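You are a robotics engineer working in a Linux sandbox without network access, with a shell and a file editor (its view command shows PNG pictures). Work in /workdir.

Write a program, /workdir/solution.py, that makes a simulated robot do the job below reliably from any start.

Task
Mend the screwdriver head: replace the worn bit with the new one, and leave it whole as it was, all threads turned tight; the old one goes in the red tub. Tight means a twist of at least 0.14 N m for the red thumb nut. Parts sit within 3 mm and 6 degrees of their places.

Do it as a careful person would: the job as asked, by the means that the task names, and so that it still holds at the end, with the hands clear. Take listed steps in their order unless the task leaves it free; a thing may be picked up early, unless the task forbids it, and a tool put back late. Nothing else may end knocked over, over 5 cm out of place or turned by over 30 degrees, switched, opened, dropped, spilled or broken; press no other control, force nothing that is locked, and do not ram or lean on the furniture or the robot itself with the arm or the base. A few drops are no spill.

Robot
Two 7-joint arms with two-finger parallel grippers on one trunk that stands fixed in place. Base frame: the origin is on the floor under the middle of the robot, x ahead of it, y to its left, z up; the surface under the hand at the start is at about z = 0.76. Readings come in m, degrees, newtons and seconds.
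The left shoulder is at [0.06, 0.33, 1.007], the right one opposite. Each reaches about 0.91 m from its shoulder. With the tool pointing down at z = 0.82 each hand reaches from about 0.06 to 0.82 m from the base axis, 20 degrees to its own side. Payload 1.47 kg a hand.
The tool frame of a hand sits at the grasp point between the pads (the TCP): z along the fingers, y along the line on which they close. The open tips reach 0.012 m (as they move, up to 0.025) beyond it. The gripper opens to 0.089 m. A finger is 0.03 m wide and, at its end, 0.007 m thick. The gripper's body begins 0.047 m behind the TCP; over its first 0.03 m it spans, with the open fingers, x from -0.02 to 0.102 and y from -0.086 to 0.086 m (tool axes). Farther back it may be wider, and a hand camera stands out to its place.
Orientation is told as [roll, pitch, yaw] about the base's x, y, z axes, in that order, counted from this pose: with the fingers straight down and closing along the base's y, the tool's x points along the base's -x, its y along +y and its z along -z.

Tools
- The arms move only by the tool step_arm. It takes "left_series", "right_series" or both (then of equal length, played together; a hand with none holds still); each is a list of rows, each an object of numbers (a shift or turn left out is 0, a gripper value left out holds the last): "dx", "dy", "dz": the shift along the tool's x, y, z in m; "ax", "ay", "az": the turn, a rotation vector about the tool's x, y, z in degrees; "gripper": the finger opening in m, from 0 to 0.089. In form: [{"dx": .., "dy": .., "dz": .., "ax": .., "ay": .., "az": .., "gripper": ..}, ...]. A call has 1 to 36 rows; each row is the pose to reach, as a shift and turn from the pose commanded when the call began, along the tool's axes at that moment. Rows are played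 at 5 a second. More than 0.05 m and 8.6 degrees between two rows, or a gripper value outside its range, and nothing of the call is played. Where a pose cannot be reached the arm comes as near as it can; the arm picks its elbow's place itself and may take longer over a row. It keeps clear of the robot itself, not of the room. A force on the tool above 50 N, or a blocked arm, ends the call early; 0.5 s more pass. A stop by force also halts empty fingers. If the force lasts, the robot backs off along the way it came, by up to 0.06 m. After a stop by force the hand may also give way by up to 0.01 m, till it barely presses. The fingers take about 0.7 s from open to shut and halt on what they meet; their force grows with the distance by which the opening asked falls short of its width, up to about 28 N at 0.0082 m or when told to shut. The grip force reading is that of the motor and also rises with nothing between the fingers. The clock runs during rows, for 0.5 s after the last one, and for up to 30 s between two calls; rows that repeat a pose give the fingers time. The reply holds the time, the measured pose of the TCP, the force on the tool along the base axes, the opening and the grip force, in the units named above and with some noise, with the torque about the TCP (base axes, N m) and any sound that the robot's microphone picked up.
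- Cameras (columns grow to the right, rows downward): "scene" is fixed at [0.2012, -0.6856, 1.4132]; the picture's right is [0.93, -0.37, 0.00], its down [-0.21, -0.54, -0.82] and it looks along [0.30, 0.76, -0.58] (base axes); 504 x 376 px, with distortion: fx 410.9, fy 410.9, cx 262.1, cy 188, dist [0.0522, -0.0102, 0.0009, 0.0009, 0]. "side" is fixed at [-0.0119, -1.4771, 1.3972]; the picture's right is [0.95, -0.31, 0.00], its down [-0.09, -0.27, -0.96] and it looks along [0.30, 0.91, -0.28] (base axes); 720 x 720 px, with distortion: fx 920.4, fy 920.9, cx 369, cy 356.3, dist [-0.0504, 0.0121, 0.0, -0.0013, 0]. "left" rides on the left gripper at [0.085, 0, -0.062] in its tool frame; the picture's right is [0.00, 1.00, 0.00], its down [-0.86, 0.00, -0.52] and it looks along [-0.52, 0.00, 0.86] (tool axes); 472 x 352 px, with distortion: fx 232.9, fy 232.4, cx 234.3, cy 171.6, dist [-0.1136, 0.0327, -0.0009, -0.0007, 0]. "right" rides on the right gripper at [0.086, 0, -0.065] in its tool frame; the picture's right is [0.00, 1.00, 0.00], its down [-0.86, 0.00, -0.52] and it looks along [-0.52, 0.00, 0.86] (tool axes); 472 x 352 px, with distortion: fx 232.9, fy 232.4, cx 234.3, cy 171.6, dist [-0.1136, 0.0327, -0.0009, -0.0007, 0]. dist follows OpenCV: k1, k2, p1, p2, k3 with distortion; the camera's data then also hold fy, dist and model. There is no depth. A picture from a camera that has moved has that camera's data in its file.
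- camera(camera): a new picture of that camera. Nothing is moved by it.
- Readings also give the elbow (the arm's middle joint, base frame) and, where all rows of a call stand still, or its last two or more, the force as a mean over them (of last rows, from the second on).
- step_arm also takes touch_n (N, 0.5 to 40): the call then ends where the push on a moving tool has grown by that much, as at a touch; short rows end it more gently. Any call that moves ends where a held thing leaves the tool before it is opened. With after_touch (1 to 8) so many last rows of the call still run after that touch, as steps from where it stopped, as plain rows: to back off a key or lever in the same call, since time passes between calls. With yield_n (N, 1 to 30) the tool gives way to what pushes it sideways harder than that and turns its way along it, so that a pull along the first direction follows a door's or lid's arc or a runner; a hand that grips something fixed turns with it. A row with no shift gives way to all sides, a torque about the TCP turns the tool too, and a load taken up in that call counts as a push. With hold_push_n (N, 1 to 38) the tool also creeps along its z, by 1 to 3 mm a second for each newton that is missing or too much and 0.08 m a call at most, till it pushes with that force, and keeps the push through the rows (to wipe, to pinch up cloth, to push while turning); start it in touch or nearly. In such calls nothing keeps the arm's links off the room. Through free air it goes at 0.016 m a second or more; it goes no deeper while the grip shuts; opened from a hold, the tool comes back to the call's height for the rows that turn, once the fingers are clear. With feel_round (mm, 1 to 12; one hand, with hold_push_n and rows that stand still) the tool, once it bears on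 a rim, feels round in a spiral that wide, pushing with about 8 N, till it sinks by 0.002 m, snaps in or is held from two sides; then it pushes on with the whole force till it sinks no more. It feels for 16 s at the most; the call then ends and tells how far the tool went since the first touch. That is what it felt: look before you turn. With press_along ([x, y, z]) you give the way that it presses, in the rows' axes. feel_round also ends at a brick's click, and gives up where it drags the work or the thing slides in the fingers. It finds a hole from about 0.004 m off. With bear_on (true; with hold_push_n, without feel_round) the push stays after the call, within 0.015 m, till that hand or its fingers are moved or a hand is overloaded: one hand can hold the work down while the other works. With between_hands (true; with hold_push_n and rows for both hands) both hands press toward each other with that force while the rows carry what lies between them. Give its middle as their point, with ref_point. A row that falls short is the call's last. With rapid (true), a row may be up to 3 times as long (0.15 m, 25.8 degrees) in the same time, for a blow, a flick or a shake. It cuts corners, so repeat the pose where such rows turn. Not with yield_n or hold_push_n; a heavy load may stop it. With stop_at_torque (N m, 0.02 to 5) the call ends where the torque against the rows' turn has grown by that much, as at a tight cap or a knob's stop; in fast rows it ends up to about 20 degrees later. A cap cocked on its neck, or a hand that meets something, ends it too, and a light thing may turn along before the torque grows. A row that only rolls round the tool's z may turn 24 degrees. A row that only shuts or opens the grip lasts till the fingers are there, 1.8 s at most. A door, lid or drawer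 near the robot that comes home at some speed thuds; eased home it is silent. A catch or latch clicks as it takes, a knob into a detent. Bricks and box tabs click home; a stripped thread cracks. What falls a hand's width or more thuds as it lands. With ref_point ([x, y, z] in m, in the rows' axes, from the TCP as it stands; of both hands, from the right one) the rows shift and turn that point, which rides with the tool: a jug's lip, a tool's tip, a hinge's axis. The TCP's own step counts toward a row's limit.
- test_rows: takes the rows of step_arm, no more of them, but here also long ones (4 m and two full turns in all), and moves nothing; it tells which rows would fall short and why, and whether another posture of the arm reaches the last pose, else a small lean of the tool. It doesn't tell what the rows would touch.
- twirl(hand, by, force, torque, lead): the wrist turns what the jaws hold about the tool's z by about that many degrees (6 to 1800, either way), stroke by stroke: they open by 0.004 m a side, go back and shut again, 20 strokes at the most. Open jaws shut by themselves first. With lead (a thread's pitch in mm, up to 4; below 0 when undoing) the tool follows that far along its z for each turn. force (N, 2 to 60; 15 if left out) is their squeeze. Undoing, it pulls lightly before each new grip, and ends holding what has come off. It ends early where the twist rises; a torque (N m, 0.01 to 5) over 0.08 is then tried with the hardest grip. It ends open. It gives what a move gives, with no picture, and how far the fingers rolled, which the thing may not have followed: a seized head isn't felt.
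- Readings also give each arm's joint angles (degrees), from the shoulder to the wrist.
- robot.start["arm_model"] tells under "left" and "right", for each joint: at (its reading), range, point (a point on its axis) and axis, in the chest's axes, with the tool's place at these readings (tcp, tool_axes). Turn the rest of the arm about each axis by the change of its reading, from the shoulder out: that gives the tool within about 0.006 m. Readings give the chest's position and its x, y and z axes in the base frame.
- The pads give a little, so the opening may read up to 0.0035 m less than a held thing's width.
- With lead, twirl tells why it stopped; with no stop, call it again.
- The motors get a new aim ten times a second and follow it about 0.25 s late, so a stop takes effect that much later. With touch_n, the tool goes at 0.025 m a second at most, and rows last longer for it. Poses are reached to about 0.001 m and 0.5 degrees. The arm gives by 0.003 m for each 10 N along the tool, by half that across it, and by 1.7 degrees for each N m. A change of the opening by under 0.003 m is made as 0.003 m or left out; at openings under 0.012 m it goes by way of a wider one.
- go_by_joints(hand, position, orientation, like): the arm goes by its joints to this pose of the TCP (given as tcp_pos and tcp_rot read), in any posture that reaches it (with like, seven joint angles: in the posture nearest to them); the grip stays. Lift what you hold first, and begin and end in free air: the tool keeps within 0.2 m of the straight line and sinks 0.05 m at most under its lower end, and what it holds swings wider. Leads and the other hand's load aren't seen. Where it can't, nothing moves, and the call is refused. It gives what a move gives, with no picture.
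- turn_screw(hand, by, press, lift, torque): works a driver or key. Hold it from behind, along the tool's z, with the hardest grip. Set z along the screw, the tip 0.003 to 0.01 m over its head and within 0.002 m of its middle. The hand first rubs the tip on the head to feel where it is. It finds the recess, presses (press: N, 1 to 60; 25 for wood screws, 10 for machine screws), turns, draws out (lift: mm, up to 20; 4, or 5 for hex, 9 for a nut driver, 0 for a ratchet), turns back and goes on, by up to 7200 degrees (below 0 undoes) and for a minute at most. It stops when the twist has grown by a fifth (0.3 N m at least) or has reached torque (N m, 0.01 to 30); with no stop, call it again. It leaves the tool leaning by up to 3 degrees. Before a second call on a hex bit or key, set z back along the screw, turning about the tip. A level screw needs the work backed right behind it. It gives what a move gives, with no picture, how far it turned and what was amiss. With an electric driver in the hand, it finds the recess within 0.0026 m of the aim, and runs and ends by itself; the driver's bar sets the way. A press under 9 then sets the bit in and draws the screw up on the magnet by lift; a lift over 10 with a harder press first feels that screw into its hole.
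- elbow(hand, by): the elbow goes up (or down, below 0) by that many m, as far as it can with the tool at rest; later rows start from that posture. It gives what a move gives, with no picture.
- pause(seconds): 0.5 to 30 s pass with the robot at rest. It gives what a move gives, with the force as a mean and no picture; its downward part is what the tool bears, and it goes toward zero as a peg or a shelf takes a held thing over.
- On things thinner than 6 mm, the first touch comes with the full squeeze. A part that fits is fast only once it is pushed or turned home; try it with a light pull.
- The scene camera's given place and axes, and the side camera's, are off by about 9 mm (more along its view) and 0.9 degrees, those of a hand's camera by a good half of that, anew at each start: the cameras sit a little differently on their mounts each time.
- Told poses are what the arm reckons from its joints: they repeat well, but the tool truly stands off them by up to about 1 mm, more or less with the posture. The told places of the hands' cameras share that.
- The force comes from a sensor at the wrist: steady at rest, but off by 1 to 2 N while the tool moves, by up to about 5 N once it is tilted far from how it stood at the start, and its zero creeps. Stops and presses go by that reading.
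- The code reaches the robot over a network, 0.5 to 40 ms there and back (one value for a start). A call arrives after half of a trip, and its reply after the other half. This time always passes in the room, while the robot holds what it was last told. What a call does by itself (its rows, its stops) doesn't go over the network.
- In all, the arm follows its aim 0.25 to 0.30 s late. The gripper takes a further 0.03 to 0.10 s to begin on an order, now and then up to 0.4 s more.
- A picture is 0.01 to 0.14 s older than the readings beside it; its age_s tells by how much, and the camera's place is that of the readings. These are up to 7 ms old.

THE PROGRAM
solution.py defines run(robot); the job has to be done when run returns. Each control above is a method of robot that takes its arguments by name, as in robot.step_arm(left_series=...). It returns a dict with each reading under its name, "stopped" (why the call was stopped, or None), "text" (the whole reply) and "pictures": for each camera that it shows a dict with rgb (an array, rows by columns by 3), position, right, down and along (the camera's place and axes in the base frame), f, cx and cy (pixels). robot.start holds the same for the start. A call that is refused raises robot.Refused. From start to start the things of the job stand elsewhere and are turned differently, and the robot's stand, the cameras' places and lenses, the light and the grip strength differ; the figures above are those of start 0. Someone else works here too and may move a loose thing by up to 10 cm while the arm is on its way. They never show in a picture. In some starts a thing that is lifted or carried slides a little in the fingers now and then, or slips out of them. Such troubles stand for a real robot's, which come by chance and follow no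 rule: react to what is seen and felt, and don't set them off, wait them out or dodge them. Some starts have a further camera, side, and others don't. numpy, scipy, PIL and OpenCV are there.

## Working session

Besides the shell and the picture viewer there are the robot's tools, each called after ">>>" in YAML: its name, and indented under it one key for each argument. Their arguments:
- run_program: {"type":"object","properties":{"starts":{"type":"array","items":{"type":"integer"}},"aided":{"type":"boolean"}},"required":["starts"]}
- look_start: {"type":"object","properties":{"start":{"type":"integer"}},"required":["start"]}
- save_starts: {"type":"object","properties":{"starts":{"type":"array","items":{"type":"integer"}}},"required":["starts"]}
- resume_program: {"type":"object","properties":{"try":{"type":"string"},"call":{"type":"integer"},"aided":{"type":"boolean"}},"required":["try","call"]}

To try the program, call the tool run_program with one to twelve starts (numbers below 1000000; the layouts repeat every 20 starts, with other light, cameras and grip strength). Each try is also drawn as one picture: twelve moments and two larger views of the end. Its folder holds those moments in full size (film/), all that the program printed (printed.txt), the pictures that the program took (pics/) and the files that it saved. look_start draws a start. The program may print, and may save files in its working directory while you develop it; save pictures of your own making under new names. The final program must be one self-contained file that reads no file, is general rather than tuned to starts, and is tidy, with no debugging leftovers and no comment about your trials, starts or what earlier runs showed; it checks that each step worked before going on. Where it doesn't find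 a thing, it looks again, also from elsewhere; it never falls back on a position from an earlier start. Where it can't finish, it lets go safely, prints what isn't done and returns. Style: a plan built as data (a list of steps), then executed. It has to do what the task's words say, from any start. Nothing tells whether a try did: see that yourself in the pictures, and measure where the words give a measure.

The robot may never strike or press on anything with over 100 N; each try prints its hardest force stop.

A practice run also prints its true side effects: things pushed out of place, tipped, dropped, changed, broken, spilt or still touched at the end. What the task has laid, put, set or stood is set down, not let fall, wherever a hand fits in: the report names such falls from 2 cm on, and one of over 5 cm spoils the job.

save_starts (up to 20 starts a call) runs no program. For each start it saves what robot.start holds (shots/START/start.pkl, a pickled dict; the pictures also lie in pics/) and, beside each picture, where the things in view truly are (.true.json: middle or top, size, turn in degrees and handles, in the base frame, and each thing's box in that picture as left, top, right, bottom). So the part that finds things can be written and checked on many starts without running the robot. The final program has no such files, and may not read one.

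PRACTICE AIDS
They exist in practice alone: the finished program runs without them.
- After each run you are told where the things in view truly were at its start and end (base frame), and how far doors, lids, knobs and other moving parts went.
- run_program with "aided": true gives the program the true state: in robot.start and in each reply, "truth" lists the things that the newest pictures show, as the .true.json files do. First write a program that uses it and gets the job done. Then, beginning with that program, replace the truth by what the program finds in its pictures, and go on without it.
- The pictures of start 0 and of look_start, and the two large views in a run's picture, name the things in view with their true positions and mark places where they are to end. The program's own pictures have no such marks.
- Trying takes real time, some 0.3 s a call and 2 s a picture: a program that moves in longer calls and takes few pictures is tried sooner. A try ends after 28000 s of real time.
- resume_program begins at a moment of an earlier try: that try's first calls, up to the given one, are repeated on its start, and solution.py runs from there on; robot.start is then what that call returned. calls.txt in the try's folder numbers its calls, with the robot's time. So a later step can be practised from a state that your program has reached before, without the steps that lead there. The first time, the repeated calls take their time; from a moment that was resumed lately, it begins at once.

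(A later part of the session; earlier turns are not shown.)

```bash
cd /workdir; cat src/a_head.py src/b_pic.py src/f_hand.py src/g_scene.py
```

```text
"""Mend the screwdriver head: take it apart, swap the worn bit for the new one, build it up again.

The right arm does the work and finds everything with its own camera.
Lengths are in metres, angles in degrees, forces in newtons, all in the base frame.
"""
import contextlib
import itertools
from dataclasses import dataclass

import cv2
import numpy as np
from scipy import ndimage
from scipy.optimize import least_squares
from scipy.spatial.transform import Rotation

UP = np.array([0.0, 0.0, 1.0])
BENCH = 0.76


class Trouble(Exception):
    """A step did not give what it should."""


def wrap(angle):
    return (angle + 180.0) % 360.0 - 180.0


def heading(angle):
    return np.array([np.cos(np.radians(angle)), np.sin(np.radians(angle)), 0.0])


def bearing(vector):
    return float(np.degrees(np.arctan2(vector[1], vector[0])))


def at(point, z):
    return np.array([point[0], point[1], z], float)


def apart(a, b):
    return float(np.hypot(a[0] - b[0], a[1] - b[1]))


def tool_axes(yaw, pitch=0.0, roll=0.0):
    return Rotation.from_euler("xyz", [roll, pitch, yaw], degrees=True).as_matrix() @ np.diag([-1.0, 1.0, -1.0])


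# ---------------------------------------------------------------- pictures

MAT_LEVEL = 105.0


class Picture:
    """A hand camera picture, as bright as any other on the mat, with its geometry."""

    def __init__(self, data, mount):
        self.data = data
        self.matrix = np.array([[data["f"], 0, data["cx"]], [0, data.get("fy", data["f"]), data["cy"]], [0, 0, 1.0]])
        self.dist = np.array(data.get("dist", np.zeros(5)), float)
        self.remount(mount)
        rgb = cv2.GaussianBlur(np.asarray(data["rgb"], np.float32), (0, 0), 0.6)
        r, g, b = np.moveaxis(rgb, -1, 0)
        mat = (g > 1.3 * r) & (g > 1.1 * b) & (b > 1.1 * r) & (g > 40)
        if mat.sum() > 2000:
            rgb *= MAT_LEVEL / np.median(g[mat])
        self.rgb = rgb
        self.r, self.g, self.b = np.moveaxis(rgb + 4.0, -1, 0)
        self.shape = self.r.shape

    def remount(self, mount):
        """Correct the told camera place by a shift and a turn in the camera's own axes."""
        told = np.array([self.data["right"], self.data["down"], self.data["along"]], float).T
        self.place = np.array(self.data["position"], float) + told @ mount[:3]
        self.axes = told @ Rotation.from_rotvec(mount[3:]).as_matrix()

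    def project(self, points):
        local = (np.asarray(points, float) - self.place) @ self.axes
        depth = np.maximum(local[..., 2], 1e-3)
        x, y = local[..., 0] / depth, local[..., 1] / depth
        k1, k2, p1, p2, k3 = self.dist
        r2 = np.minimum(x * x + y * y, 3.0)
        gain = 1 + r2 * (k1 + r2 * (k2 + r2 * k3))
        u = x * gain + 2 * p1 * x * y + p2 * (r2 + 2 * x * x)
        v = y * gain + 2 * p2 * x * y + p1 * (r2 + 2 * y * y)
        return np.stack([u, v], -1) * self.matrix.diagonal()[:2] + self.matrix[:2, 2]

    def on_level(self, pixels, z):
        """Where the rays through these pixels meet the height z."""
        pixels = np.asarray(pixels, float)
        flat = cv2.undistortPointsIter(pixels.reshape(-1, 1, 2), self.matrix, self.dist, None, None,
                                       (cv2.TERM_CRITERIA_COUNT, 20, 0))[:, 0]
        rays = np.c_[flat, np.ones(len(flat))] @ self.axes.T
        reach = (z - self.place[2]) / np.minimum(rays[:, 2], -0.05)
        return (self.place + rays * reach[:, None]).reshape(pixels.shape[:-1] + (3,))

    def scale(self, point):
        """Pixels for each metre at this point."""
        return self.matrix[0, 0] / max((point - self.place) @ self.axes[:, 2], 1e-3)

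    def sample(self, layer, points, outside=0.0):
        pixels = self.project(points)
        return ndimage.map_coordinates(np.asarray(layer, np.float32), [pixels[..., 1], pixels[..., 0]],
                                       order=1, cval=outside)

    @property
    def red(self):
        return (self.r > 1.45 * self.g) & (self.r > 1.4 * self.b) & (self.g < 1.45 * self.b) & (self.r > 45)

    @property
    def blue(self):
        return (self.b > 0.98 * self.g) & (self.b > 1.19 * self.r) & (self.g > 45)

    @property
    def yellow(self):
        return (self.r > 1.6 * self.b) & (self.g > 1.5 * self.b) & (self.g > 130)

    @property
    def white(self):
        return (self.rgb.min(-1) > 150) & (self.r > 0.85 * self.g)

    @property
    def green(self):
        return (self.g > 1.25 * self.r) & (self.g > 1.08 * self.b) & (self.g > 45)

    @property
    def warm(self):
        return self.r - self.b > 0.1 * (self.r + self.b)

    @property
    def black(self):
        return (self.g < 42) | ((self.g < 125) & (self.r > 0.85 * self.g) & (self.r < 1.3 * self.g) & (self.b > 0.75 * self.g))

    @property
    def glint(self):
        """Small and lighter than what is round it."""
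        light = cv2.morphologyEx(self.r, cv2.MORPH_TOPHAT, disc(14).astype(np.uint8))
        return ndimage.binary_closing((light > 50) & (self.r > 0.8 * self.g) & (self.r < 1.25 * self.g), disc(2))

    @property
    def wiry(self):
        detail = cv2.GaussianBlur(np.abs(cv2.GaussianBlur(self.r, (0, 0), 0.5) - cv2.GaussianBlur(self.r, (0, 0), 1.5)), (0, 0), 1.5)
        return ndimage.binary_erosion(ndimage.binary_fill_holes(detail > 5), disc(2))

    @property
    def mat(self):
        r, g, b = (cv2.GaussianBlur(c, (0, 0), 1.5) for c in (self.r, self.g, self.b))
        tint = (b - r) / np.maximum(g - r, 1)
        return self.green & (tint > np.median(tint[self.green]) - 0.17)


def blobs(mask, least=6):
    """The pixels (column, row) of each patch of a mask."""
    count, labels, stats, _ = cv2.connectedComponentsWithStats(mask.astype(np.uint8))
    return [np.argwhere(labels[top:top + rows, left:left + columns] == i)[:, ::-1] + np.array([left, top], float)
            for i, (left, top, columns, rows, area) in enumerate(stats) if i and area >= least]


def disc(radius):
    span = np.arange(-int(radius), int(radius) + 1)
    return np.hypot(span[:, None], span[None, :]) <= radius


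def rectangle(points):
    """Middle, length, width and yaw of the smallest rectangle round level points."""
    middle, sides, angle = cv2.minAreaRect((points[:, :2] * 1000).astype(np.float32))
    return np.array(middle) / 1000, max(sides) / 1000, min(sides) / 1000, angle + (0 if sides[0] >= sides[1] else 90)



# ---------------------------------------------------------------- the hand

SHOULDER = np.array([0.06, -0.33, 1.007])
CAMERA, SIGHT = np.array([0.086, 0.0, -0.065]), np.array([-0.519, 0.0, 0.855])
FINGER, TRAVEL, WIDE_OPEN = 0.025, 0.99, 0.089
WRIST_LOW, WRIST_HIGH = 25.0, 335.0


def wrist(point, yaw):
    """The tool's yaw counted from the arm's own bearing; the wrist cannot pass through 0."""
    return (yaw - bearing(at(point, 0) - SHOULDER)) % 360.0


def yaw_at(point, wrist_angle):
    return wrist_angle + bearing(at(point, 0) - SHOULDER)


def in_reach(tcp, yaw, pitch):
    """Whether the arm can take this pose, and the one above it at the travel height."""
    along, margin = tool_axes(yaw, pitch)[:, 2], min(abs(pitch), 25)
    for z in (tcp[2], max(tcp[2], TRAVEL)):
        flange = at(tcp, z) - 0.247 * along - SHOULDER
        span = np.hypot(flange @ along, np.linalg.norm(np.cross(flange, along)) - 0.076)
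        if not 0.18 < span < 0.625:
            return False
    return WRIST_LOW + margin <= wrist(tcp, yaw) <= WRIST_HIGH - margin


def viewpoint(target, distance, yaw, pitch):
    """Where the TCP is when the camera looks at the target from that far."""
    return target - tool_axes(yaw, pitch) @ (CAMERA + distance * SIGHT)


def overhead(point, distance, yaw):
    """The pose in which the camera looks straight down, with this point well clear of the fingers in its picture."""
    return viewpoint(at(point, BENCH) + 0.05 * heading(yaw), distance, yaw, 31), yaw, 31


class Hand:
    """One arm: its newest readings, and the pose that it was last told to take."""

    def __init__(self, robot, side):
        self.robot, self.side = robot, side
        self.load = 0.0  # the width of what it carries
        self.heard = []
        self.read(robot.start)
        self.sync()

    def read(self, reply):
        self.place, self.turn, self.force, self.torque, self.joints = (
            np.array(reply[f"{self.side}_{name}"], float)
            for name in ("tcp_pos", "tcp_rot", "contact_force", "torque", "joint angles"))
        self.width, self.stopped = reply[f"{self.side}_grip_width"], reply.get("stopped")
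        self.heard += [line for line in reply["text"].splitlines() if line.startswith("heard")]
        self.reply = reply  #DBG

    def sync(self):
        self.aim, self.aim_turn = self.place.copy(), self.turn.copy()

    @property
    def yaw(self):
        return self.aim_turn[2]

    def play(self, poses, opening=None, **options):
        """Go through poses (place, [roll, pitch, yaw]); tell whether the call was stopped."""
        for first in range(0, len(poses), 36):
            chunk, axes = poses[first:first + 36], tool_axes(*self.aim_turn[::-1])
            rows = []
            for place, turn in chunk:
                spin = Rotation.from_matrix(axes.T @ tool_axes(*turn[::-1])).as_rotvec(degrees=True)
                row = dict(zip(("dx", "dy", "dz", "ax", "ay", "az"), map(float, np.r_[axes.T @ (place - self.aim), spin])))
                rows.append(row if opening is None else {**row, "gripper": float(opening)})
            dbg_rows(self, rows, options)  #DBG
            self.read(self.robot.step_arm(**{f"{self.side}_series": rows}, **options))
            if "hold_push_n" in options:
                self.sync()
            elif self.stopped:
                self.aim, self.aim_turn = self.nearest([(self.aim, self.aim_turn)] + chunk)
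            else:
                self.aim, self.aim_turn = (v.copy() for v in chunk[-1])
            if self.load and ("left the tool" in (self.stopped or "") or self.width < self.load - 0.003):
                raise Trouble("the part slipped in the fingers")
            if self.stopped:
                return True
        return False

    def nearest(self, poses):
        """The pose on a path that is nearest to where the tool stands."""
        path = np.array([np.r_[pose] for pose in poses])
        fine = np.concatenate([np.linspace(a, b, 20) for a, b in zip(path, path[1:])])
        off = np.linalg.norm(fine[:, :3] - self.place, axis=1) + 0.002 * np.linalg.norm(wrap(fine[:, 3:] - self.turn), axis=1)
        return np.split(fine[off.argmin()].copy(), 2)

    def move(self, place, yaw=None, pitch=None, opening=None, step=0.04, rest=0, **options):
        """A straight move; the yaw goes the way that the wrist allows."""
        place, start = np.array(place, float), self.aim_turn.copy()
        end = np.array([0.0, start[1] if pitch is None else pitch, start[2]])
        if abs(end[1]) < 3:
            end[1] = 0.0
        if yaw is not None:
            end[2] += wrist(place, yaw) - wrist(self.aim, start[2]) + wrap(yaw_at(place, 0) - yaw_at(self.aim, 0))
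        count = int(np.ceil(max(1, np.linalg.norm(place - self.aim) / step, np.linalg.norm(end - start) / 8)))
        poses = [(self.aim + (place - self.aim) * k / count, start + (end - start) * k / count) for k in range(1, count + 1)]
        return self.play(poses + poses[-1:] * rest, opening, **options)

    def free_move(self, place, *arguments, **options):
        """A move through free air, which has to arrive."""
        if self.move(place, *arguments, **options):
            raise Trouble(f"a move was stopped: {self.stopped}")
        if np.linalg.norm(self.place - self.aim) > 0.01 or np.abs(wrap(self.turn - self.aim_turn)).max() > 5:
            self.sync()
            raise Trouble("the arm fell short of its aim")
        self.aim += 0.35 * (self.place - self.aim)
        self.aim_turn += 0.35 * wrap(self.turn - self.aim_turn)

    def rise(self, by, **options):
        return self.move(self.aim + by * UP, **options)

    def spin(self, by, lead=0.0, rate=23.0, **options):
        """Roll the upright tool, counter-clockwise as seen from above, rising by lead for each turn."""
        count = int(np.ceil(abs(by) / rate))
        return self.play([(self.aim + UP * lead * angle / 360, self.aim_turn + UP * angle)
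                          for angle in np.linspace(0, by, count + 1)[1:]], **options)

    def spin_to(self, wrist_angle, **options):
        return self.spin(wrist_angle - wrist(self.aim, self.yaw), **options)

    def set_jaws(self, opening):
        self.play([(self.aim, self.aim_turn)] * 2, opening)
        return self.width

    def climb(self):
        if self.aim[2] < TRAVEL - 0.005:
            self.free_move(at(self.aim, TRAVEL))

    def travel(self, place, yaw, pitch=0.0, opening=None, rest=0):
        """Up to the travel height, across, and down to the place."""
        self.climb()
        upright = abs(self.aim_turn[1]) < 3
        if upright and abs(wrist(place, yaw) - wrist(self.aim, self.yaw)) > 45:
            self.aim_turn[:2] = 0
            if self.spin_to(wrist(place, yaw)):
                raise Trouble(f"a move was stopped: {self.stopped}")
        self.free_move(at(place, max(TRAVEL, place[2])), yaw, pitch, opening, rest=rest if place[2] >= TRAVEL else 0)
        if place[2] < TRAVEL:
            self.free_move(place, yaw, pitch, rest=rest)

    def lower(self, place, force=3.0):
        """Go slowly down to a place; tell whether the tool came to bear on something first."""
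        last = np.inf
        while self.move(place, step=0.003, touch_n=force):
            if self.place[2] > last - 0.001:
                return True
            last = self.place[2]
        return False

    def feel_in(self, width):
        """Push down gently and feel round, that many mm wide, for a way to go deeper."""
        down = tool_axes(*self.aim_turn[::-1]).T @ -UP
        self.play([(self.aim, self.aim_turn)] * 5, hold_push_n=6, feel_round=width, press_along=down.round(4).tolist())

    def ease(self):
        """Give way to the sideways pull of a fixed thing in the fingers."""
        self.move(at(self.place, self.aim[2]))

    def straighten(self):
        """Bring the elbow back over the line from shoulder to hand, if it has drifted far from it."""
        if abs(self.joints[2]) > 35:
            home = np.array([0.38, -0.25, 1.08])
            angle = float(np.clip(wrist(self.aim, self.yaw), 60, 300))
            self.travel(home, yaw_at(home, angle))
            self.read(self.robot.go_by_joints(
                hand=self.side, position=home.tolist(), orientation=[0.0, 0.0, float(wrap(yaw_at(home, angle)))],
                like=[yaw_at(home, 0), 0.0, 0.0, 110.0, 0.0, 70.0, 180.0 - angle]))
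            self.sync()


# ---------------------------------------------------------------- what is where

class Scene:
    """What is known of the bench and of the things on it."""

    def __init__(self, pictures, stand, tub, plate, parts):
        self.stand, self.tub, self.plate, self.parts = stand, tub, plate, parts
        top, self.bare = map_bench(pictures)
        clutter = top & ~self.bare
        for middle, reach in ((stand.middle, 0.105), (tub[0], 0.09), (plate, 0.055)):
            clutter &= from_cells(middle) > reach
        tops = BENCH + np.minimum(0.03 + 2 * CELL * ndimage.distance_transform_edt(clutter), 0.27)
        self.clutter = np.dstack([GRID[..., :2], tops])[::3, ::3][clutter[::3, ::3]]
        self.open = ndimage.binary_dilation(top & ~ndimage.binary_opening(clutter, disc(4)), disc(1))

    def level(self, point):
        """The height at which a loose thing would rest here; None amid the clutter or off the bench."""
        if inside(point, self.stand.middle, self.stand.yaw, 0.15, 0.11):
            return BASE_TOP
        if inside(point, *self.tub, 0.115, 0.082):
            return TUB_FLOOR
        cell = np.round((point - GRID[0, 0])[:2] / CELL).astype(int)
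        return BENCH if np.all((cell >= 0) & (cell < self.open.shape)) and self.open[tuple(cell)] else None

    def obstacles(self, but=None):
        """All that the hand has to keep clear of, as upright columns."""
        stand = self.stand
        columns = [self.clutter, tub_rim(*self.tub), patch(self.plate, 0, 0.02, 0.02, 0.778),
                   patch(stand.middle, stand.yaw, 0.15, 0.11, 0.779), patch(stand.middle, stand.yaw, 0.1, 0.026, 0.823)]
        columns += [patch(stand.point(x, 0, 0), stand.yaw, 0.008, 0.008, STUD_TOP) for x in (-STUD_OUT, STUD_OUT)]
        for part in self.parts:
            if part is but:
                continue
            if part.where == "stand":
                columns += filling(part, Sighting(stand.point(part.out, 0, part.seat + part.height / 2), UP, stand.yaw))
            elif part.where == "bush":
                columns += filling(part, Sighting(at(self.plate, PLATE_TOP + part.height / 2), UP))
            elif part.where == "bench":
                columns += filling(part, part.seen)
        return np.vstack(columns)

    def others(self, part):
        return [other for other in self.parts if other is not part and other.where == "bench"]

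    def free_spot(self, part):
        """A bare place near the stand, well clear of everything and in easy reach."""
        extra = max(part.radius, part.height / 2) - 0.01
        slack = ndimage.distance_transform_edt(self.bare) * CELL - 0.07 - extra / 2
        keep_off = [(self.stand.middle, 0.16), (self.tub[0], 0.13), (self.plate, 0.12)]
        keep_off += [(other.seen.middle, 0.065 + other.radius) for other in self.others(part)]
        for middle, distance in keep_off:
            slack = np.minimum(slack, from_cells(middle) - distance - extra)
        arm = from_cells(SHOULDER)
        cost = from_cells(self.stand.middle) + 20 * (np.maximum(-slack, 0) + np.maximum(0.28 - arm, 0) + np.maximum(arm - 0.58, 0))
        return GRID.reshape(-1, 3)[cost.argmin()].copy()

    def still_bare(self, picture, spot, radius):
        """Whether nothing has come to lie on a spot; if so, the map learns it."""
        cells = from_cells(spot) < radius
        taken = picture.sample(picture.red | picture.blue | picture.black, GRID[cells]).mean()
        if taken < 0.03 and picture.sample(picture.green, GRID[cells]).mean() > 0.4:
            return True
        self.bare &= ~cells
        return False


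def filling(part, seen):
    """The columns that a part fills."""
    if seen.lying:
        return [patch(seen.middle, bearing(seen.axis), part.height, 2 * part.radius, seen.middle[2] + min(part.radius, 0.025))]
    top = seen.middle[2] + part.height / 2
    if part.kind == "yoke":
        return [patch(seen.middle, seen.yaw, 0.1, 0.026, top - 0.036), patch(seen.middle, seen.yaw, 0.016, 0.06, top)]
    return [patch(seen.middle, 0, 2 * part.radius, 2 * part.radius, top)]
```

```bash
cd /workdir; cat src/h_job.py src/z_dbg.py
```

```text
# ---------------------------------------------------------------- the job

LOOKOUTS = [(x, y) for x in (0.34, 0.54) for y in (0.27, 0.07, -0.13, -0.33, -0.53)]
ALL_ROUND = range(0, 360, 15)
THREAD_LEAD = 0.001
TIGHT = 0.19       # N m, with a margin over the twist asked
LEAN = -28.0       # the pitch at which a lying part is taken, to be turned upright


@dataclass
class Hold:
    """How a part sits in the fingers."""
    part: Part
    middle: np.ndarray  # from the TCP, in the tool's axes
    axis: np.ndarray    # in the tool's axes
    turn: float         # the part's yaw less the tool's
    pitch: float        # the tool's pitch when it took the part

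    @property
    def upright(self):
        """The tool's pitch at which the part stands upright."""
        return float(np.degrees(np.arctan2(self.axis[0], -self.axis[2])))

    def tcp(self, middle, yaw, pitch):
        return middle - tool_axes(yaw, pitch) @ self.middle

    def sighting(self, hand):
        axes = tool_axes(*hand.turn[::-1])
        return Sighting(hand.place + axes @ self.middle, axes @ self.axis, hand.turn[2] + self.turn)


class Job:
    def __init__(self, robot):
        self.robot, self.hand, self.parts = robot, Hand(robot, "right"), make_parts()
        self.mount, self.scene, self.hold = np.zeros(6), None, None

    # ---- looking

    def look(self, tag=""):
        reply = self.robot.camera(camera="right")
        dbg_snap(self, tag, reply)  #DBG
        return Picture(reply["pictures"]["right"], self.mount)

    def look_down(self, pose):
        self.hand.travel(*pose, None if self.hold else WIDE_OPEN, rest=1)
        return self.look("wide")

    def wide_views(self, near):
        """Pictures from above: of a place, then of the whole bench, then all again from the other side."""
        for angles in ((240, 270, 210), (120, 90, 150)):
            for point in [near] + sorted(LOOKOUTS, key=lambda lookout: apart(lookout, near)):
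                for distance, angle in itertools.product((0.34, 0.44), angles):
                    pose = overhead(point, distance, yaw_at(point, angle))
                    if self.choose([[pose]], WIDE_OPEN, least=0.02):
                        yield self.look_down(pose)
                        break

    def seek(self, finder, what, near, pictures=()):
        """What a finder makes of the pictures at hand or, failing that, of new ones."""
        for views in itertools.chain([pictures], ([picture] for picture in self.wide_views(near))):
            found = finder(views)
            if found is not None:
                return found
        raise Trouble(f"the {what} is nowhere to be seen")

    def close_views(self, place):
        """Two pictures of a place on the bench, a quarter turn apart, from as low as there is room."""
        for z in (0.85, 0.88, 0.92, 0.96, 1.0, 1.06):
            options = [[(at(place, z), yaw + turn, 0) for turn in (0, 45, 90)] for yaw in ALL_ROUND]
            poses = self.choose(options, WIDE_OPEN, least=0.02, sight=at(place, BENCH + 0.02))
            if poses:
                self.hand.travel(*poses[0], WIDE_OPEN, rest=1)
                first = self.look("close")
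                self.hand.free_move(*poses[-1], rest=1)
                return [first, self.look("close")]
        return []

    def measure_stand(self, stand, doubt):
        views, target = [], at(stand.middle, 0.86)
        for angle, aside in ((315, -0.05), (315, 0.05), (225, 0), (135, -0.05), (135, 0.05), (45, 0)):
            yaw = yaw_at(target, angle)
            self.hand.travel(viewpoint(target + aside * heading(yaw + 90) + 0.01 * heading(yaw), 0.225, yaw, 0), yaw, rest=2)
            views.append(self.look("cal"))
        stand, self.mount = calibrate(views, stand, self.mount, doubt)
        log("stand", stand.middle, stand.yaw, "mount", self.mount)  #DBG
        return stand

    def check_stand(self):
        """Go over the stand and see that it is where it was; if not, measure it anew."""
        scene = self.scene
        for turn in (0, 90):
            self.hand.travel(at(scene.stand.middle, TRAVEL), self.stand_yaw(turn), rest=1)
            shift = stand_shift(self.look("check"), scene.stand)
            log("  shift", shift)  #DBG
            if shift is not None and shift < 0.0008:
                return
        scene.stand = self.measure_stand(self.seek(find_stand, "stand", scene.stand.middle), 0.0002)

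    def locate(self, part):
        """Find a loose part: where it was last seen, or wherever something like it shows."""
        scene, near = self.scene, part.seen.middle
        tried = [other.seen.middle for other in scene.others(part) if other.kind == part.kind]

        def places():
            if part.where == "bench":
                yield near
            for picture in self.wide_views(near):
                found = [sighting for sighting, _, _ in spot_part(picture, part, scene.level)]
                for sighting in sorted(found, key=lambda s: apart(s.middle, near) - 2 * s.fit)[:3]:
                    if all(apart(sighting.middle, place) > 0.015 for place in tried):
                        tried.append(sighting.middle)
                        yield sighting.middle

        for place in places():
            part.where, part.seen = "bench", Sighting(at(place, BENCH + part.height / 2), UP, part.seen.yaw)
            pictures = self.close_views(place)
            sighting = pictures and fit_part(part, pictures, place, scene.level)
            dbg_seen(part, place, sighting)  #DBG
            if sighting:
                part.seen = sighting
                return
            part.where = "lost"
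        raise Trouble(f"the {part.name} is nowhere to be seen")

    def locate_bush(self, part):
        scene = self.scene
        for _ in range(2):
            pictures = self.close_views(scene.plate)
            middles = [find_plate([picture]) for picture in pictures]
            if pictures and all(middle is not None and apart(middle, scene.plate) < 0.02 for middle in middles):
                scene.plate = cross_fix(pictures, [at(middle, 0) for middle in middles])[:2]
                part.seen = Sighting(at(scene.plate, PLATE_TOP + part.height / 2), UP)
                dbg_seen(part, scene.plate, part.seen)  #DBG
                return
            scene.plate = self.seek(find_plate, "bit stand", scene.plate)
        raise Trouble("the bit stand cannot be made out")

    def feel_top(self, part):
        """Touch the part's top with the fingertips, over its place on the stand: the height of its foot, or None."""
        hand, (opening, over) = self.hand, part.shoulder
        tips = self.scene.stand.point(part.out, 0, over + FINGER)
        self.over_stand(part, tips + (part.entry + 0.004) * UP, opening)
        touched = hand.lower(tips + (part.seat - 0.004) * UP)
        show(self, "felt top %.1f" % ((hand.place[2] - tips[2] - part.seat) * 1000))  #DBG
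        return hand.place[2] - tips[2] if touched else None

    # ---- choosing poses

    def choose(self, options, opening, but=None, least=0.0, sight=None):
        """Of several lists of poses (TCP, yaw, pitch), the one in reach that leaves the hand most room, or None."""
        columns = self.scene.obstacles(but) if self.scene else np.zeros((1, 3))
        rated = []
        for poses in options:
            if all(in_reach(*pose) for pose in poses):
                room = min(hand_clearance(columns, *pose, opening, sight) for pose in poses)
                turning = abs(wrist(*poses[0][:2]) - wrist(self.hand.aim, self.hand.yaw))
                if room >= least:
                    rated.append((min(room, 0.025) - 2e-5 * turning, poses))
        return max(rated, key=lambda rating: rating[0])[1] if rated else None

    def stand_yaw(self, turn):
        """The stand's yaw plus a turn, or half a turn more if that suits the wrist better."""
        stand = self.scene.stand
        return min((stand.yaw + turn, stand.yaw + turn + 180), key=lambda yaw: abs(wrist(stand.middle, yaw) - 180))

    def over_stand(self, part, tcp, opening):
        """Bring the empty fingers over a part's place on the stand, turned so that they pass the studs and the branch."""
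        hand, yaw = self.hand, self.stand_yaw(90 if part.kind == "yoke" else 0)
        if apart(hand.aim, tcp) < 0.005 and abs(wrap(hand.yaw - yaw)) < 10 and abs(hand.aim_turn[1]) < 3:
            hand.free_move(tcp, yaw)
            hand.set_jaws(opening)
        else:
            hand.travel(tcp, yaw, opening=opening)

    # ---- taking hold and letting go

    def shut_on(self, part):
        width = self.hand.set_jaws(0)
        show(self, "grip " + part.name)  #DBG
        if abs(width - part.width) > 0.0025:
            part.where = "lost"
            raise Trouble(f"the fingers did not close on the {part.name}")

    def reach_down(self, part, tcp):
        if self.hand.lower(tcp, 4) and self.hand.place[2] > tcp[2] + 0.004:
            part.where = "lost"
            raise Trouble(f"the fingers met something on their way to the {part.name}")

    def took(self, part, seen):
        """Note how the part sits in the fingers, which have centred it between them."""
        hand = self.hand
        axes = tool_axes(*hand.turn[::-1])
        middle, axis = (seen.middle - hand.place) @ axes * [1, 0, 1], seen.axis @ tool_axes(hand.yaw, hand.aim_turn[1]) * [1, 0, 1]
        self.hold = Hold(part, middle, axis, seen.yaw - hand.turn[2], hand.aim_turn[1])
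        part.where, hand.load = "hand", hand.width
        log("  hold", middle * 1000, self.hold.upright)  #DBG

    def let_go(self, where):
        hand, part = self.hand, self.hold.part
        part.where, part.seen = where, self.hold.sighting(hand)
        self.hold, hand.load = None, 0.0
        hand.set_jaws(hand.width + 0.012)

    def pick_up(self, part):
        """Take the part from wherever it is."""
        foot = part.seat
        if part.where == "lost" and apart(part.seen.middle, self.scene.stand.point(part.out, 0, 0)) < 0.03:
            self.check_stand()
            foot = self.feel_top(part)
            part.where = "lost" if foot is None else "stand"
        if part.where == "stand":
            self.take_from_stand(part, foot)
        elif part.where == "bush":
            self.locate_bush(part)
            self.take_upright(part)
        else:
            self.locate(part)
            (self.take_lying if part.seen.lying else self.take_upright)(part)

    def take_from_stand(self, part, foot):
        hand = self.hand
        self.check_stand()
        stand = self.scene.stand
        part.seen = Sighting(stand.point(part.out, 0, foot + part.height / 2), UP, stand.yaw)
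        tcp, opening = stand.point(part.out, 0, foot + part.grip), part.width + 0.01
        above = max(foot + part.height, part.entry) + FINGER + 0.005
        if part.name == "worn bit":
            tcp = self.over_worn_bit(part, foot, opening)
        else:
            self.over_stand(part, at(tcp, above), opening)
        self.reach_down(part, tcp)
        if part.kind == "nut":
            self.undo(part)
        else:
            self.shut_on(part)
            hand.ease()
        self.took(part, Sighting(part.seen.middle + (hand.aim[2] - tcp[2]) * UP, UP, stand.yaw))
        hand.rise(0.018, step=0.002)
        show(self, "drawn")  #DBG
        hand.rise(max(part.entry - foot - 0.01, 0.01), step=0.006)
        hand.climb()

    def over_worn_bit(self, part, foot, opening):
        """Come over the worn bit with the hand leaning back, so that it can be laid flat later; give the TCP for the grip."""
        shaft = self.scene.stand.point(0, 0, foot + 0.043)
        for pitch in (-25, -15, 0):
            options = [[(shaft - 0.018 * tool_axes(yaw, pitch)[:, 2], yaw, pitch)] for yaw in ALL_ROUND]
            poses = self.choose(options, opening, part, 0.005)
            if poses:
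                tcp, yaw, _ = poses[0]
                self.hand.travel(tcp + 0.045 * UP, yaw, pitch, opening)
                return tcp
        raise Trouble("the worn bit cannot be reached")

    def undo(self, nut):
        """Turn the nut off, stroke by stroke, until it follows a light pull."""
        hand = self.hand
        for _ in range(12):
            hand.spin_to(WRIST_LOW)
            unloaded = hand.force[2]
            self.shut_on(nut)
            hand.spin_to(WRIST_HIGH, lead=THREAD_LEAD)
            hand.rise(0.003, rest=1)
            show(self, "pull")  #DBG
            if hand.force[2] > unloaded - 2.5:
                return
            hand.rise(-0.003)
            hand.set_jaws(nut.width + 0.01)
        raise Trouble(f"the {nut.name} does not come off")

    def take_upright(self, part):
        hand, seen = self.hand, part.seen
        tcp, opening = seen.middle + (part.grip - part.height / 2) * UP, part.width + 0.012
        yaws = (seen.yaw + 90, seen.yaw + 270) if part.kind == "yoke" else ALL_ROUND
        twice = [[(tcp, yaw + turn, 0) for turn in (0, 45, 90)] for yaw in yaws] if part.kind in ("nut", "bit") else []
        poses = self.choose(twice, opening, part, 0.005) or self.choose([[(tcp, yaw, 0)] for yaw in yaws], opening, part, -0.002)
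        if not poses:
            raise Trouble(f"there is no room to take the {part.name}")
        hand.travel(seen.middle + (part.height / 2 + FINGER + 0.008) * UP, poses[0][1], opening=opening)
        self.reach_down(part, tcp)
        self.shut_on(part)
        if len(poses) > 1:
            across = heading(hand.turn[2] + 90)
            seen.middle = seen.middle + across * ((hand.place - seen.middle) @ across)
            hand.set_jaws(opening)
            hand.spin(90)
            self.shut_on(part)
        self.took(part, seen)
        hand.rise(0.02, step=0.005)
        hand.climb()

    def take_lying(self, part):
        raise Trouble("lying")

    def set_down(self):
        """Put the held part on a free spot of the bench; an upright bit only touches it, to tell how far it sticks out."""
        hand, hold, part = self.hand, self.hold, self.hold.part
        for _ in range(6):
            spot = self.scene.free_spot(part)
            lying = abs(hold.upright - hold.pitch) > 45
            middle = spot + (part.radius if lying else part.height / 2) * UP
            angles = (60, 90, 120, 240, 270, 300) if lying or part.kind == "yoke" else ALL_ROUND
            options = [[(hold.tcp(middle, yaw, hold.pitch), yaw, hold.pitch)] for yaw in (yaw_at(spot, a) for a in angles)]
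            poses = self.choose(options, hand.width + 0.012)
            if not poses:
                self.scene.bare &= from_cells(spot) > 0.02
                continue
            tcp, yaw, pitch = poses[0]
            hand.travel(at(spot, TRAVEL), yaw, rest=1)
            if self.scene.still_bare(self.look("spot"), spot, part.radius + 0.025):
                break
        else:
            raise Trouble(f"there is no place for the {part.name}")
        hand.free_move(tcp + 0.03 * UP, yaw, pitch)
        if not hand.lower(tcp - 0.008 * UP, 2.5):
            raise Trouble(f"the {part.name} did not reach the bench")
        show(self, "down %s %.1f" % (part.name, (hand.place[2] - tcp[2]) * 1000))  #DBG
        hold.middle -= (hand.place[2] - tcp[2]) * UP @ tool_axes(yaw, pitch)
        if lying or part.kind != "bit":
            self.let_go("bench")
        hand.rise(0.03, step=0.01)
        hand.climb()

    def put_on_stand(self, part):
        """Lower the part over its place until it bears, feeling for the way where it stops short, and let go."""
        hand = self.hand
        if not self.hold:
            self.pick_up(part)
        self.check_stand()
        hold, stand = self.hold, self.scene.stand
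        yaw = stand.yaw - hold.turn if part.kind == "yoke" else self.stand_yaw(90 if hold.upright > 45 else 0)
        base = hold.tcp(stand.point(part.out, 0, part.height / 2), yaw, hold.upright)
        home = part.seat + {"nut": 0.005, "collar": 0.002}.get(part.kind, 0)
        hand.travel(base + (part.entry + 0.028) * UP, yaw, hold.upright)
        hand.free_move(base + (part.entry + 0.022) * UP, yaw)
        bears = hand.lower(base + (home - 0.005) * UP)
        show(self, "sunk %s %.1f" % (part.name, (hand.place[2] - base[2] - home) * 1000))  #DBG
        for width in (2, 3, 4):
            if not bears or hand.place[2] - base[2] < home + 0.003:
                break
            hand.feel_in(width)
            show(self, "felt %.1f" % ((hand.place[2] - base[2] - home) * 1000))  #DBG
        if not bears or hand.place[2] - base[2] > part.entry - 0.005:
            raise Trouble(f"the {part.name} does not go on")
        self.let_go("stand")

    def press_home(self, collar):
        """With the fingertips on the collar, push in steps until it clicks."""
        hand = self.hand
        unloaded, start = hand.force.copy(), hand.place.copy()
        while not any("snap" in sound for sound in hand.heard) and hand.force[2] - unloaded[2] < 38 and hand.aim[2] > start[2] - 0.018:
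            hand.move(hand.aim + at(hand.force - unloaded, 0) * 0.0001 - 0.0015 * UP, step=0.002)
            show(self, "press")  #DBG
        hand.move(start + 0.003 * UP, step=0.004)
        if not any("snap" in sound for sound in hand.heard):
            collar.where = "lost"
            raise Trouble("the collar did not click")

    def tighten(self, goal):
        """Turn the held nut on in small steps; tell whether the twist reaches the goal."""
        hand, twists = self.hand, []
        while len(twists) < 20 and wrist(hand.aim, hand.yaw) > WRIST_LOW - 10:
            hand.spin(-4)
            twists.append(hand.torque[2])
            if len(twists) >= 3 and not 0.04 < np.mean(twists[-3:]) < goal:
                break
        log("  twists", np.array(twists))  #DBG
        return len(twists) >= 3 and np.mean(twists[-3:]) >= goal

    # ---- the steps of the plan

    def survey(self):
        Hand(self.robot, "left").free_move([0.22, 0.5, 1.18])
        pictures = [self.look_down(overhead((0.47, y), 0.44, 270)) for y in (0.22, 0.02, -0.18, -0.4)]
        stand = self.measure_stand(self.seek(find_stand, "stand", (0.47, -0.1), pictures), 0.02)
        for picture in pictures:
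            picture.remount(self.mount)
        tub = self.seek(find_tub, "tub", stand.middle, pictures)
        plate = self.seek(find_plate, "bit stand", stand.middle, pictures)
        self.scene = Scene(pictures, stand, tub, plate, list(self.parts.values()))
        log("tub", tub, "plate", plate)  #DBG

    def take_off(self, part):
        if part.where != "bench":
            if not self.hold:
                self.pick_up(part)
            self.set_down()

    def scrap(self, bit):
        """Lay the bit into the tub, tilted far over, and see it lie there."""
        hand, scene = self.hand, self.scene
        if not self.hold:
            self.pick_up(bit)
        hold = self.hold
        scene.tub = self.seek(find_tub, "tub", scene.tub[0])
        middle = at(scene.tub[0], TUB_FLOOR + 0.018)
        pitches = (0,) if hold.upright > 45 else (hold.upright + tilt for tilt in (62, 55, 45))
        for pitch in pitches:
            poses = self.choose([[(hold.tcp(middle, yaw, pitch), yaw, pitch)] for yaw in ALL_ROUND], 0.016, least=0.003)
            if poses:
                break
        else:
            raise Trouble("the tub cannot be reached")
        tcp, yaw, pitch = poses[0]
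        hand.travel(tcp + 0.04 * UP, yaw, pitch)
        hand.lower(tcp - 0.012 * UP)
        show(self, "in tub %.1f" % ((hand.place[2] - tcp[2]) * 1000))  #DBG
        self.let_go("lost")
        for picture in itertools.islice(self.wide_views(scene.tub[0]), 3):
            scene.tub = find_tub([picture]) or scene.tub
            if bit_in_tub(picture, *scene.tub):
                bit.where = "tub"
                return
        raise Trouble("the worn bit does not show in the tub")

    def fit(self, part):
        self.hand.heard.clear()
        self.put_on_stand(part)
        foot = self.feel_top(part)
        if part.kind == "collar" and foot is not None and foot < part.seat + 0.005:
            self.press_home(part)
            foot = self.feel_top(part)
        if foot is None or abs(foot - part.seat) > 0.0025:
            part.where = "lost"
            raise Trouble(f"the {part.name} is not in its place")

    def screw_on(self, nut):
        hand, goal = self.hand, TIGHT
        if nut.where != "stand":
            self.put_on_stand(nut)
        tcp, opening = self.scene.stand.point(nut.out, 0, nut.seat + nut.grip + 0.001), nut.width + 0.01
        self.over_stand(nut, tcp + 0.02 * UP, opening)
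        self.reach_down(nut, tcp)
        for _ in range(16):
            hand.spin_to(WRIST_HIGH)
            self.shut_on(nut)
            stopped = hand.spin_to(WRIST_LOW, lead=THREAD_LEAD, rate=9, stop_at_torque=0.09)
            show(self, "turned")  #DBG
            tight = stopped and self.tighten(goal)
            hand.set_jaws(opening)
            if tight:
                break
            goal = max(goal - 0.01 * stopped, 0.16)
            hand.free_move(tcp)
        else:
            nut.where = "lost"
            raise Trouble(f"the {nut.name} does not get tight")
        foot = self.feel_top(nut)
        if foot is None or abs(foot - nut.seat) > 0.002:
            nut.where = "lost"
            raise Trouble(f"the {nut.name} is not down on the yoke")

    def withdraw(self):
        self.hand.climb()
        self.hand.free_move(at(self.hand.aim, 1.1))

    # ---- when a step goes wrong

    def recover(self):
        """Get the hand up and free: note a part that is gone, set down one that is still held."""
        hand = self.hand
        hand.sync()
        hand.load = 0.0
        if self.hold and hand.set_jaws(0) < 0.001:
            self.let_go("lost")
        elif not self.hold:
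            hand.set_jaws(min(hand.width + 0.012, WIDE_OPEN))
        hand.move(at(hand.aim, max(hand.aim[2], TRAVEL)), step=0.01)
        hand.sync()
        if self.hold:
            hand.load = hand.width
            self.set_down()

    def attempt(self, action, *names):
        """Do a step, starting over a few times; give what stood in the way if it could not be done."""
        fault = None
        for _ in range(6):
            try:
                if fault:
                    self.recover()
                self.hand.straighten()
                getattr(self, action)(*(self.parts[name] for name in names))
                return None
            except (Trouble, self.robot.Refused) as trouble:
                fault = str(trouble)
                dbg_trouble(self, action, names, fault)  #DBG
        return fault

    def give_up(self):
        with contextlib.suppress(Trouble, self.robot.Refused):
            self.recover()
        with contextlib.suppress(Trouble, self.robot.Refused):
            if self.hold:
                self.hand.load = 0.0
                self.hand.lower(at(self.hand.aim, BENCH))
                self.let_go("lost")
            self.withdraw()


PLAN = [
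    ("survey",),
    ("take_off", "first nut"),
    ("take_off", "second nut"),
    ("take_off", "yoke"),
    ("take_off", "barrel"),
    ("take_off", "spring"),
    ("take_off", "collar"),
    ("scrap", "worn bit"),
    ("fit", "new bit"),
    ("fit", "collar"),
    ("fit", "spring"),
    ("fit", "barrel"),
    ("fit", "yoke"),
    ("screw_on", "second nut"),
    ("screw_on", "first nut"),
    ("withdraw",),
]


def run(robot):
    job = Job(robot)
    for number, step in enumerate(PLAN):
        log("==", *step, "t%.0f" % job.hand.reply["time_s"], job.hand.joints)  #DBG
        fault = job.attempt(*step)
        if fault:
            job.give_up()
            print(f"Stopped because {fault}. Not done: " + ", ".join(" ".join(step) for step in PLAN[number:]))
            return
    print("The head is whole again with the new bit, and the worn bit lies in the tub.")


# ---- development helpers
import json as _json
_log = open("log.txt", "w"); _n = [0]; _truth = [[]]
np.set_printoptions(precision=4, suppress=True, linewidth=200)
def log(*a):
    print(*[round(x, 4) if isinstance(x, float) else x for x in a], file=_log, flush=True)
def _extra(t):
    return [l.replace("; the commanded pose now lies on the row's line, as far along as the tool got",'').replace('the force on the tool changed by as much as was asked','TOUCH').replace(' (right hand)','')[:160] for l in t.split('\n') if not l.startswith(('left_','right_','chest','time_s','right joints allow','left joints allow'))]
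def show(job, tag):
    h = job.hand
    log(" ", tag, "t%.0f" % h.reply["time_s"], h.place.tolist(), h.turn.tolist(), "e", ((h.place - h.aim) * 1000).round(1).tolist(), "F", h.force.tolist(), "Tz", h.torque[2], "w", h.width, *_extra(h.reply["text"]))
def dbg_snap(job, tag, reply):
    pic = reply["pictures"]["right"]; _n[0] += 1
    name = "p%03d_%s" % (_n[0], tag.replace(" ", ""))
    cv2.imwrite(name + ".png", np.asarray(pic["rgb"])[:, :, ::-1])
    d = {k: (v.tolist() if hasattr(v, "tolist") else v) for k, v in pic.items() if k != "rgb"}
    d["read"] = {k: v for k, v in job.hand.reply.items() if k not in ("pictures", "text", "arm_model", "truth")}
    d["read"]["truth"] = _truth[0] = reply.get("truth") or []
    d["mount"] = job.mount.tolist()
    d["stand"] = None if job.scene is None else [*map(float, job.scene.stand.middle), job.scene.stand.yaw]
    _json.dump(d, open(name + ".json", "w"))
    log("  pic", name)
def dbg_seen(part, place, s):
    c = [t for t in _truth[0] if (part.name if part.kind == "bit" else part.kind) in t["name"] and "centre" in t]
    t = min(c, key=lambda t: apart(t["centre"], place)) if c else {}
    log("  seen", part.name, "at", place[:2], "->", s and (s.middle, s.axis.round(2), round(s.yaw, 1), round(s.fit, 2)), "true", t.get("centre"), t.get("yaw"), t.get("tilt"))
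def dbg_trouble(job, action, names, fault):
    show(job, "TROUBLE " + fault); print("t%.0f" % job.hand.reply["time_s"], action, *names, ":", fault[:100])
def dbg_rows(hand, rows, options):
    pass
```

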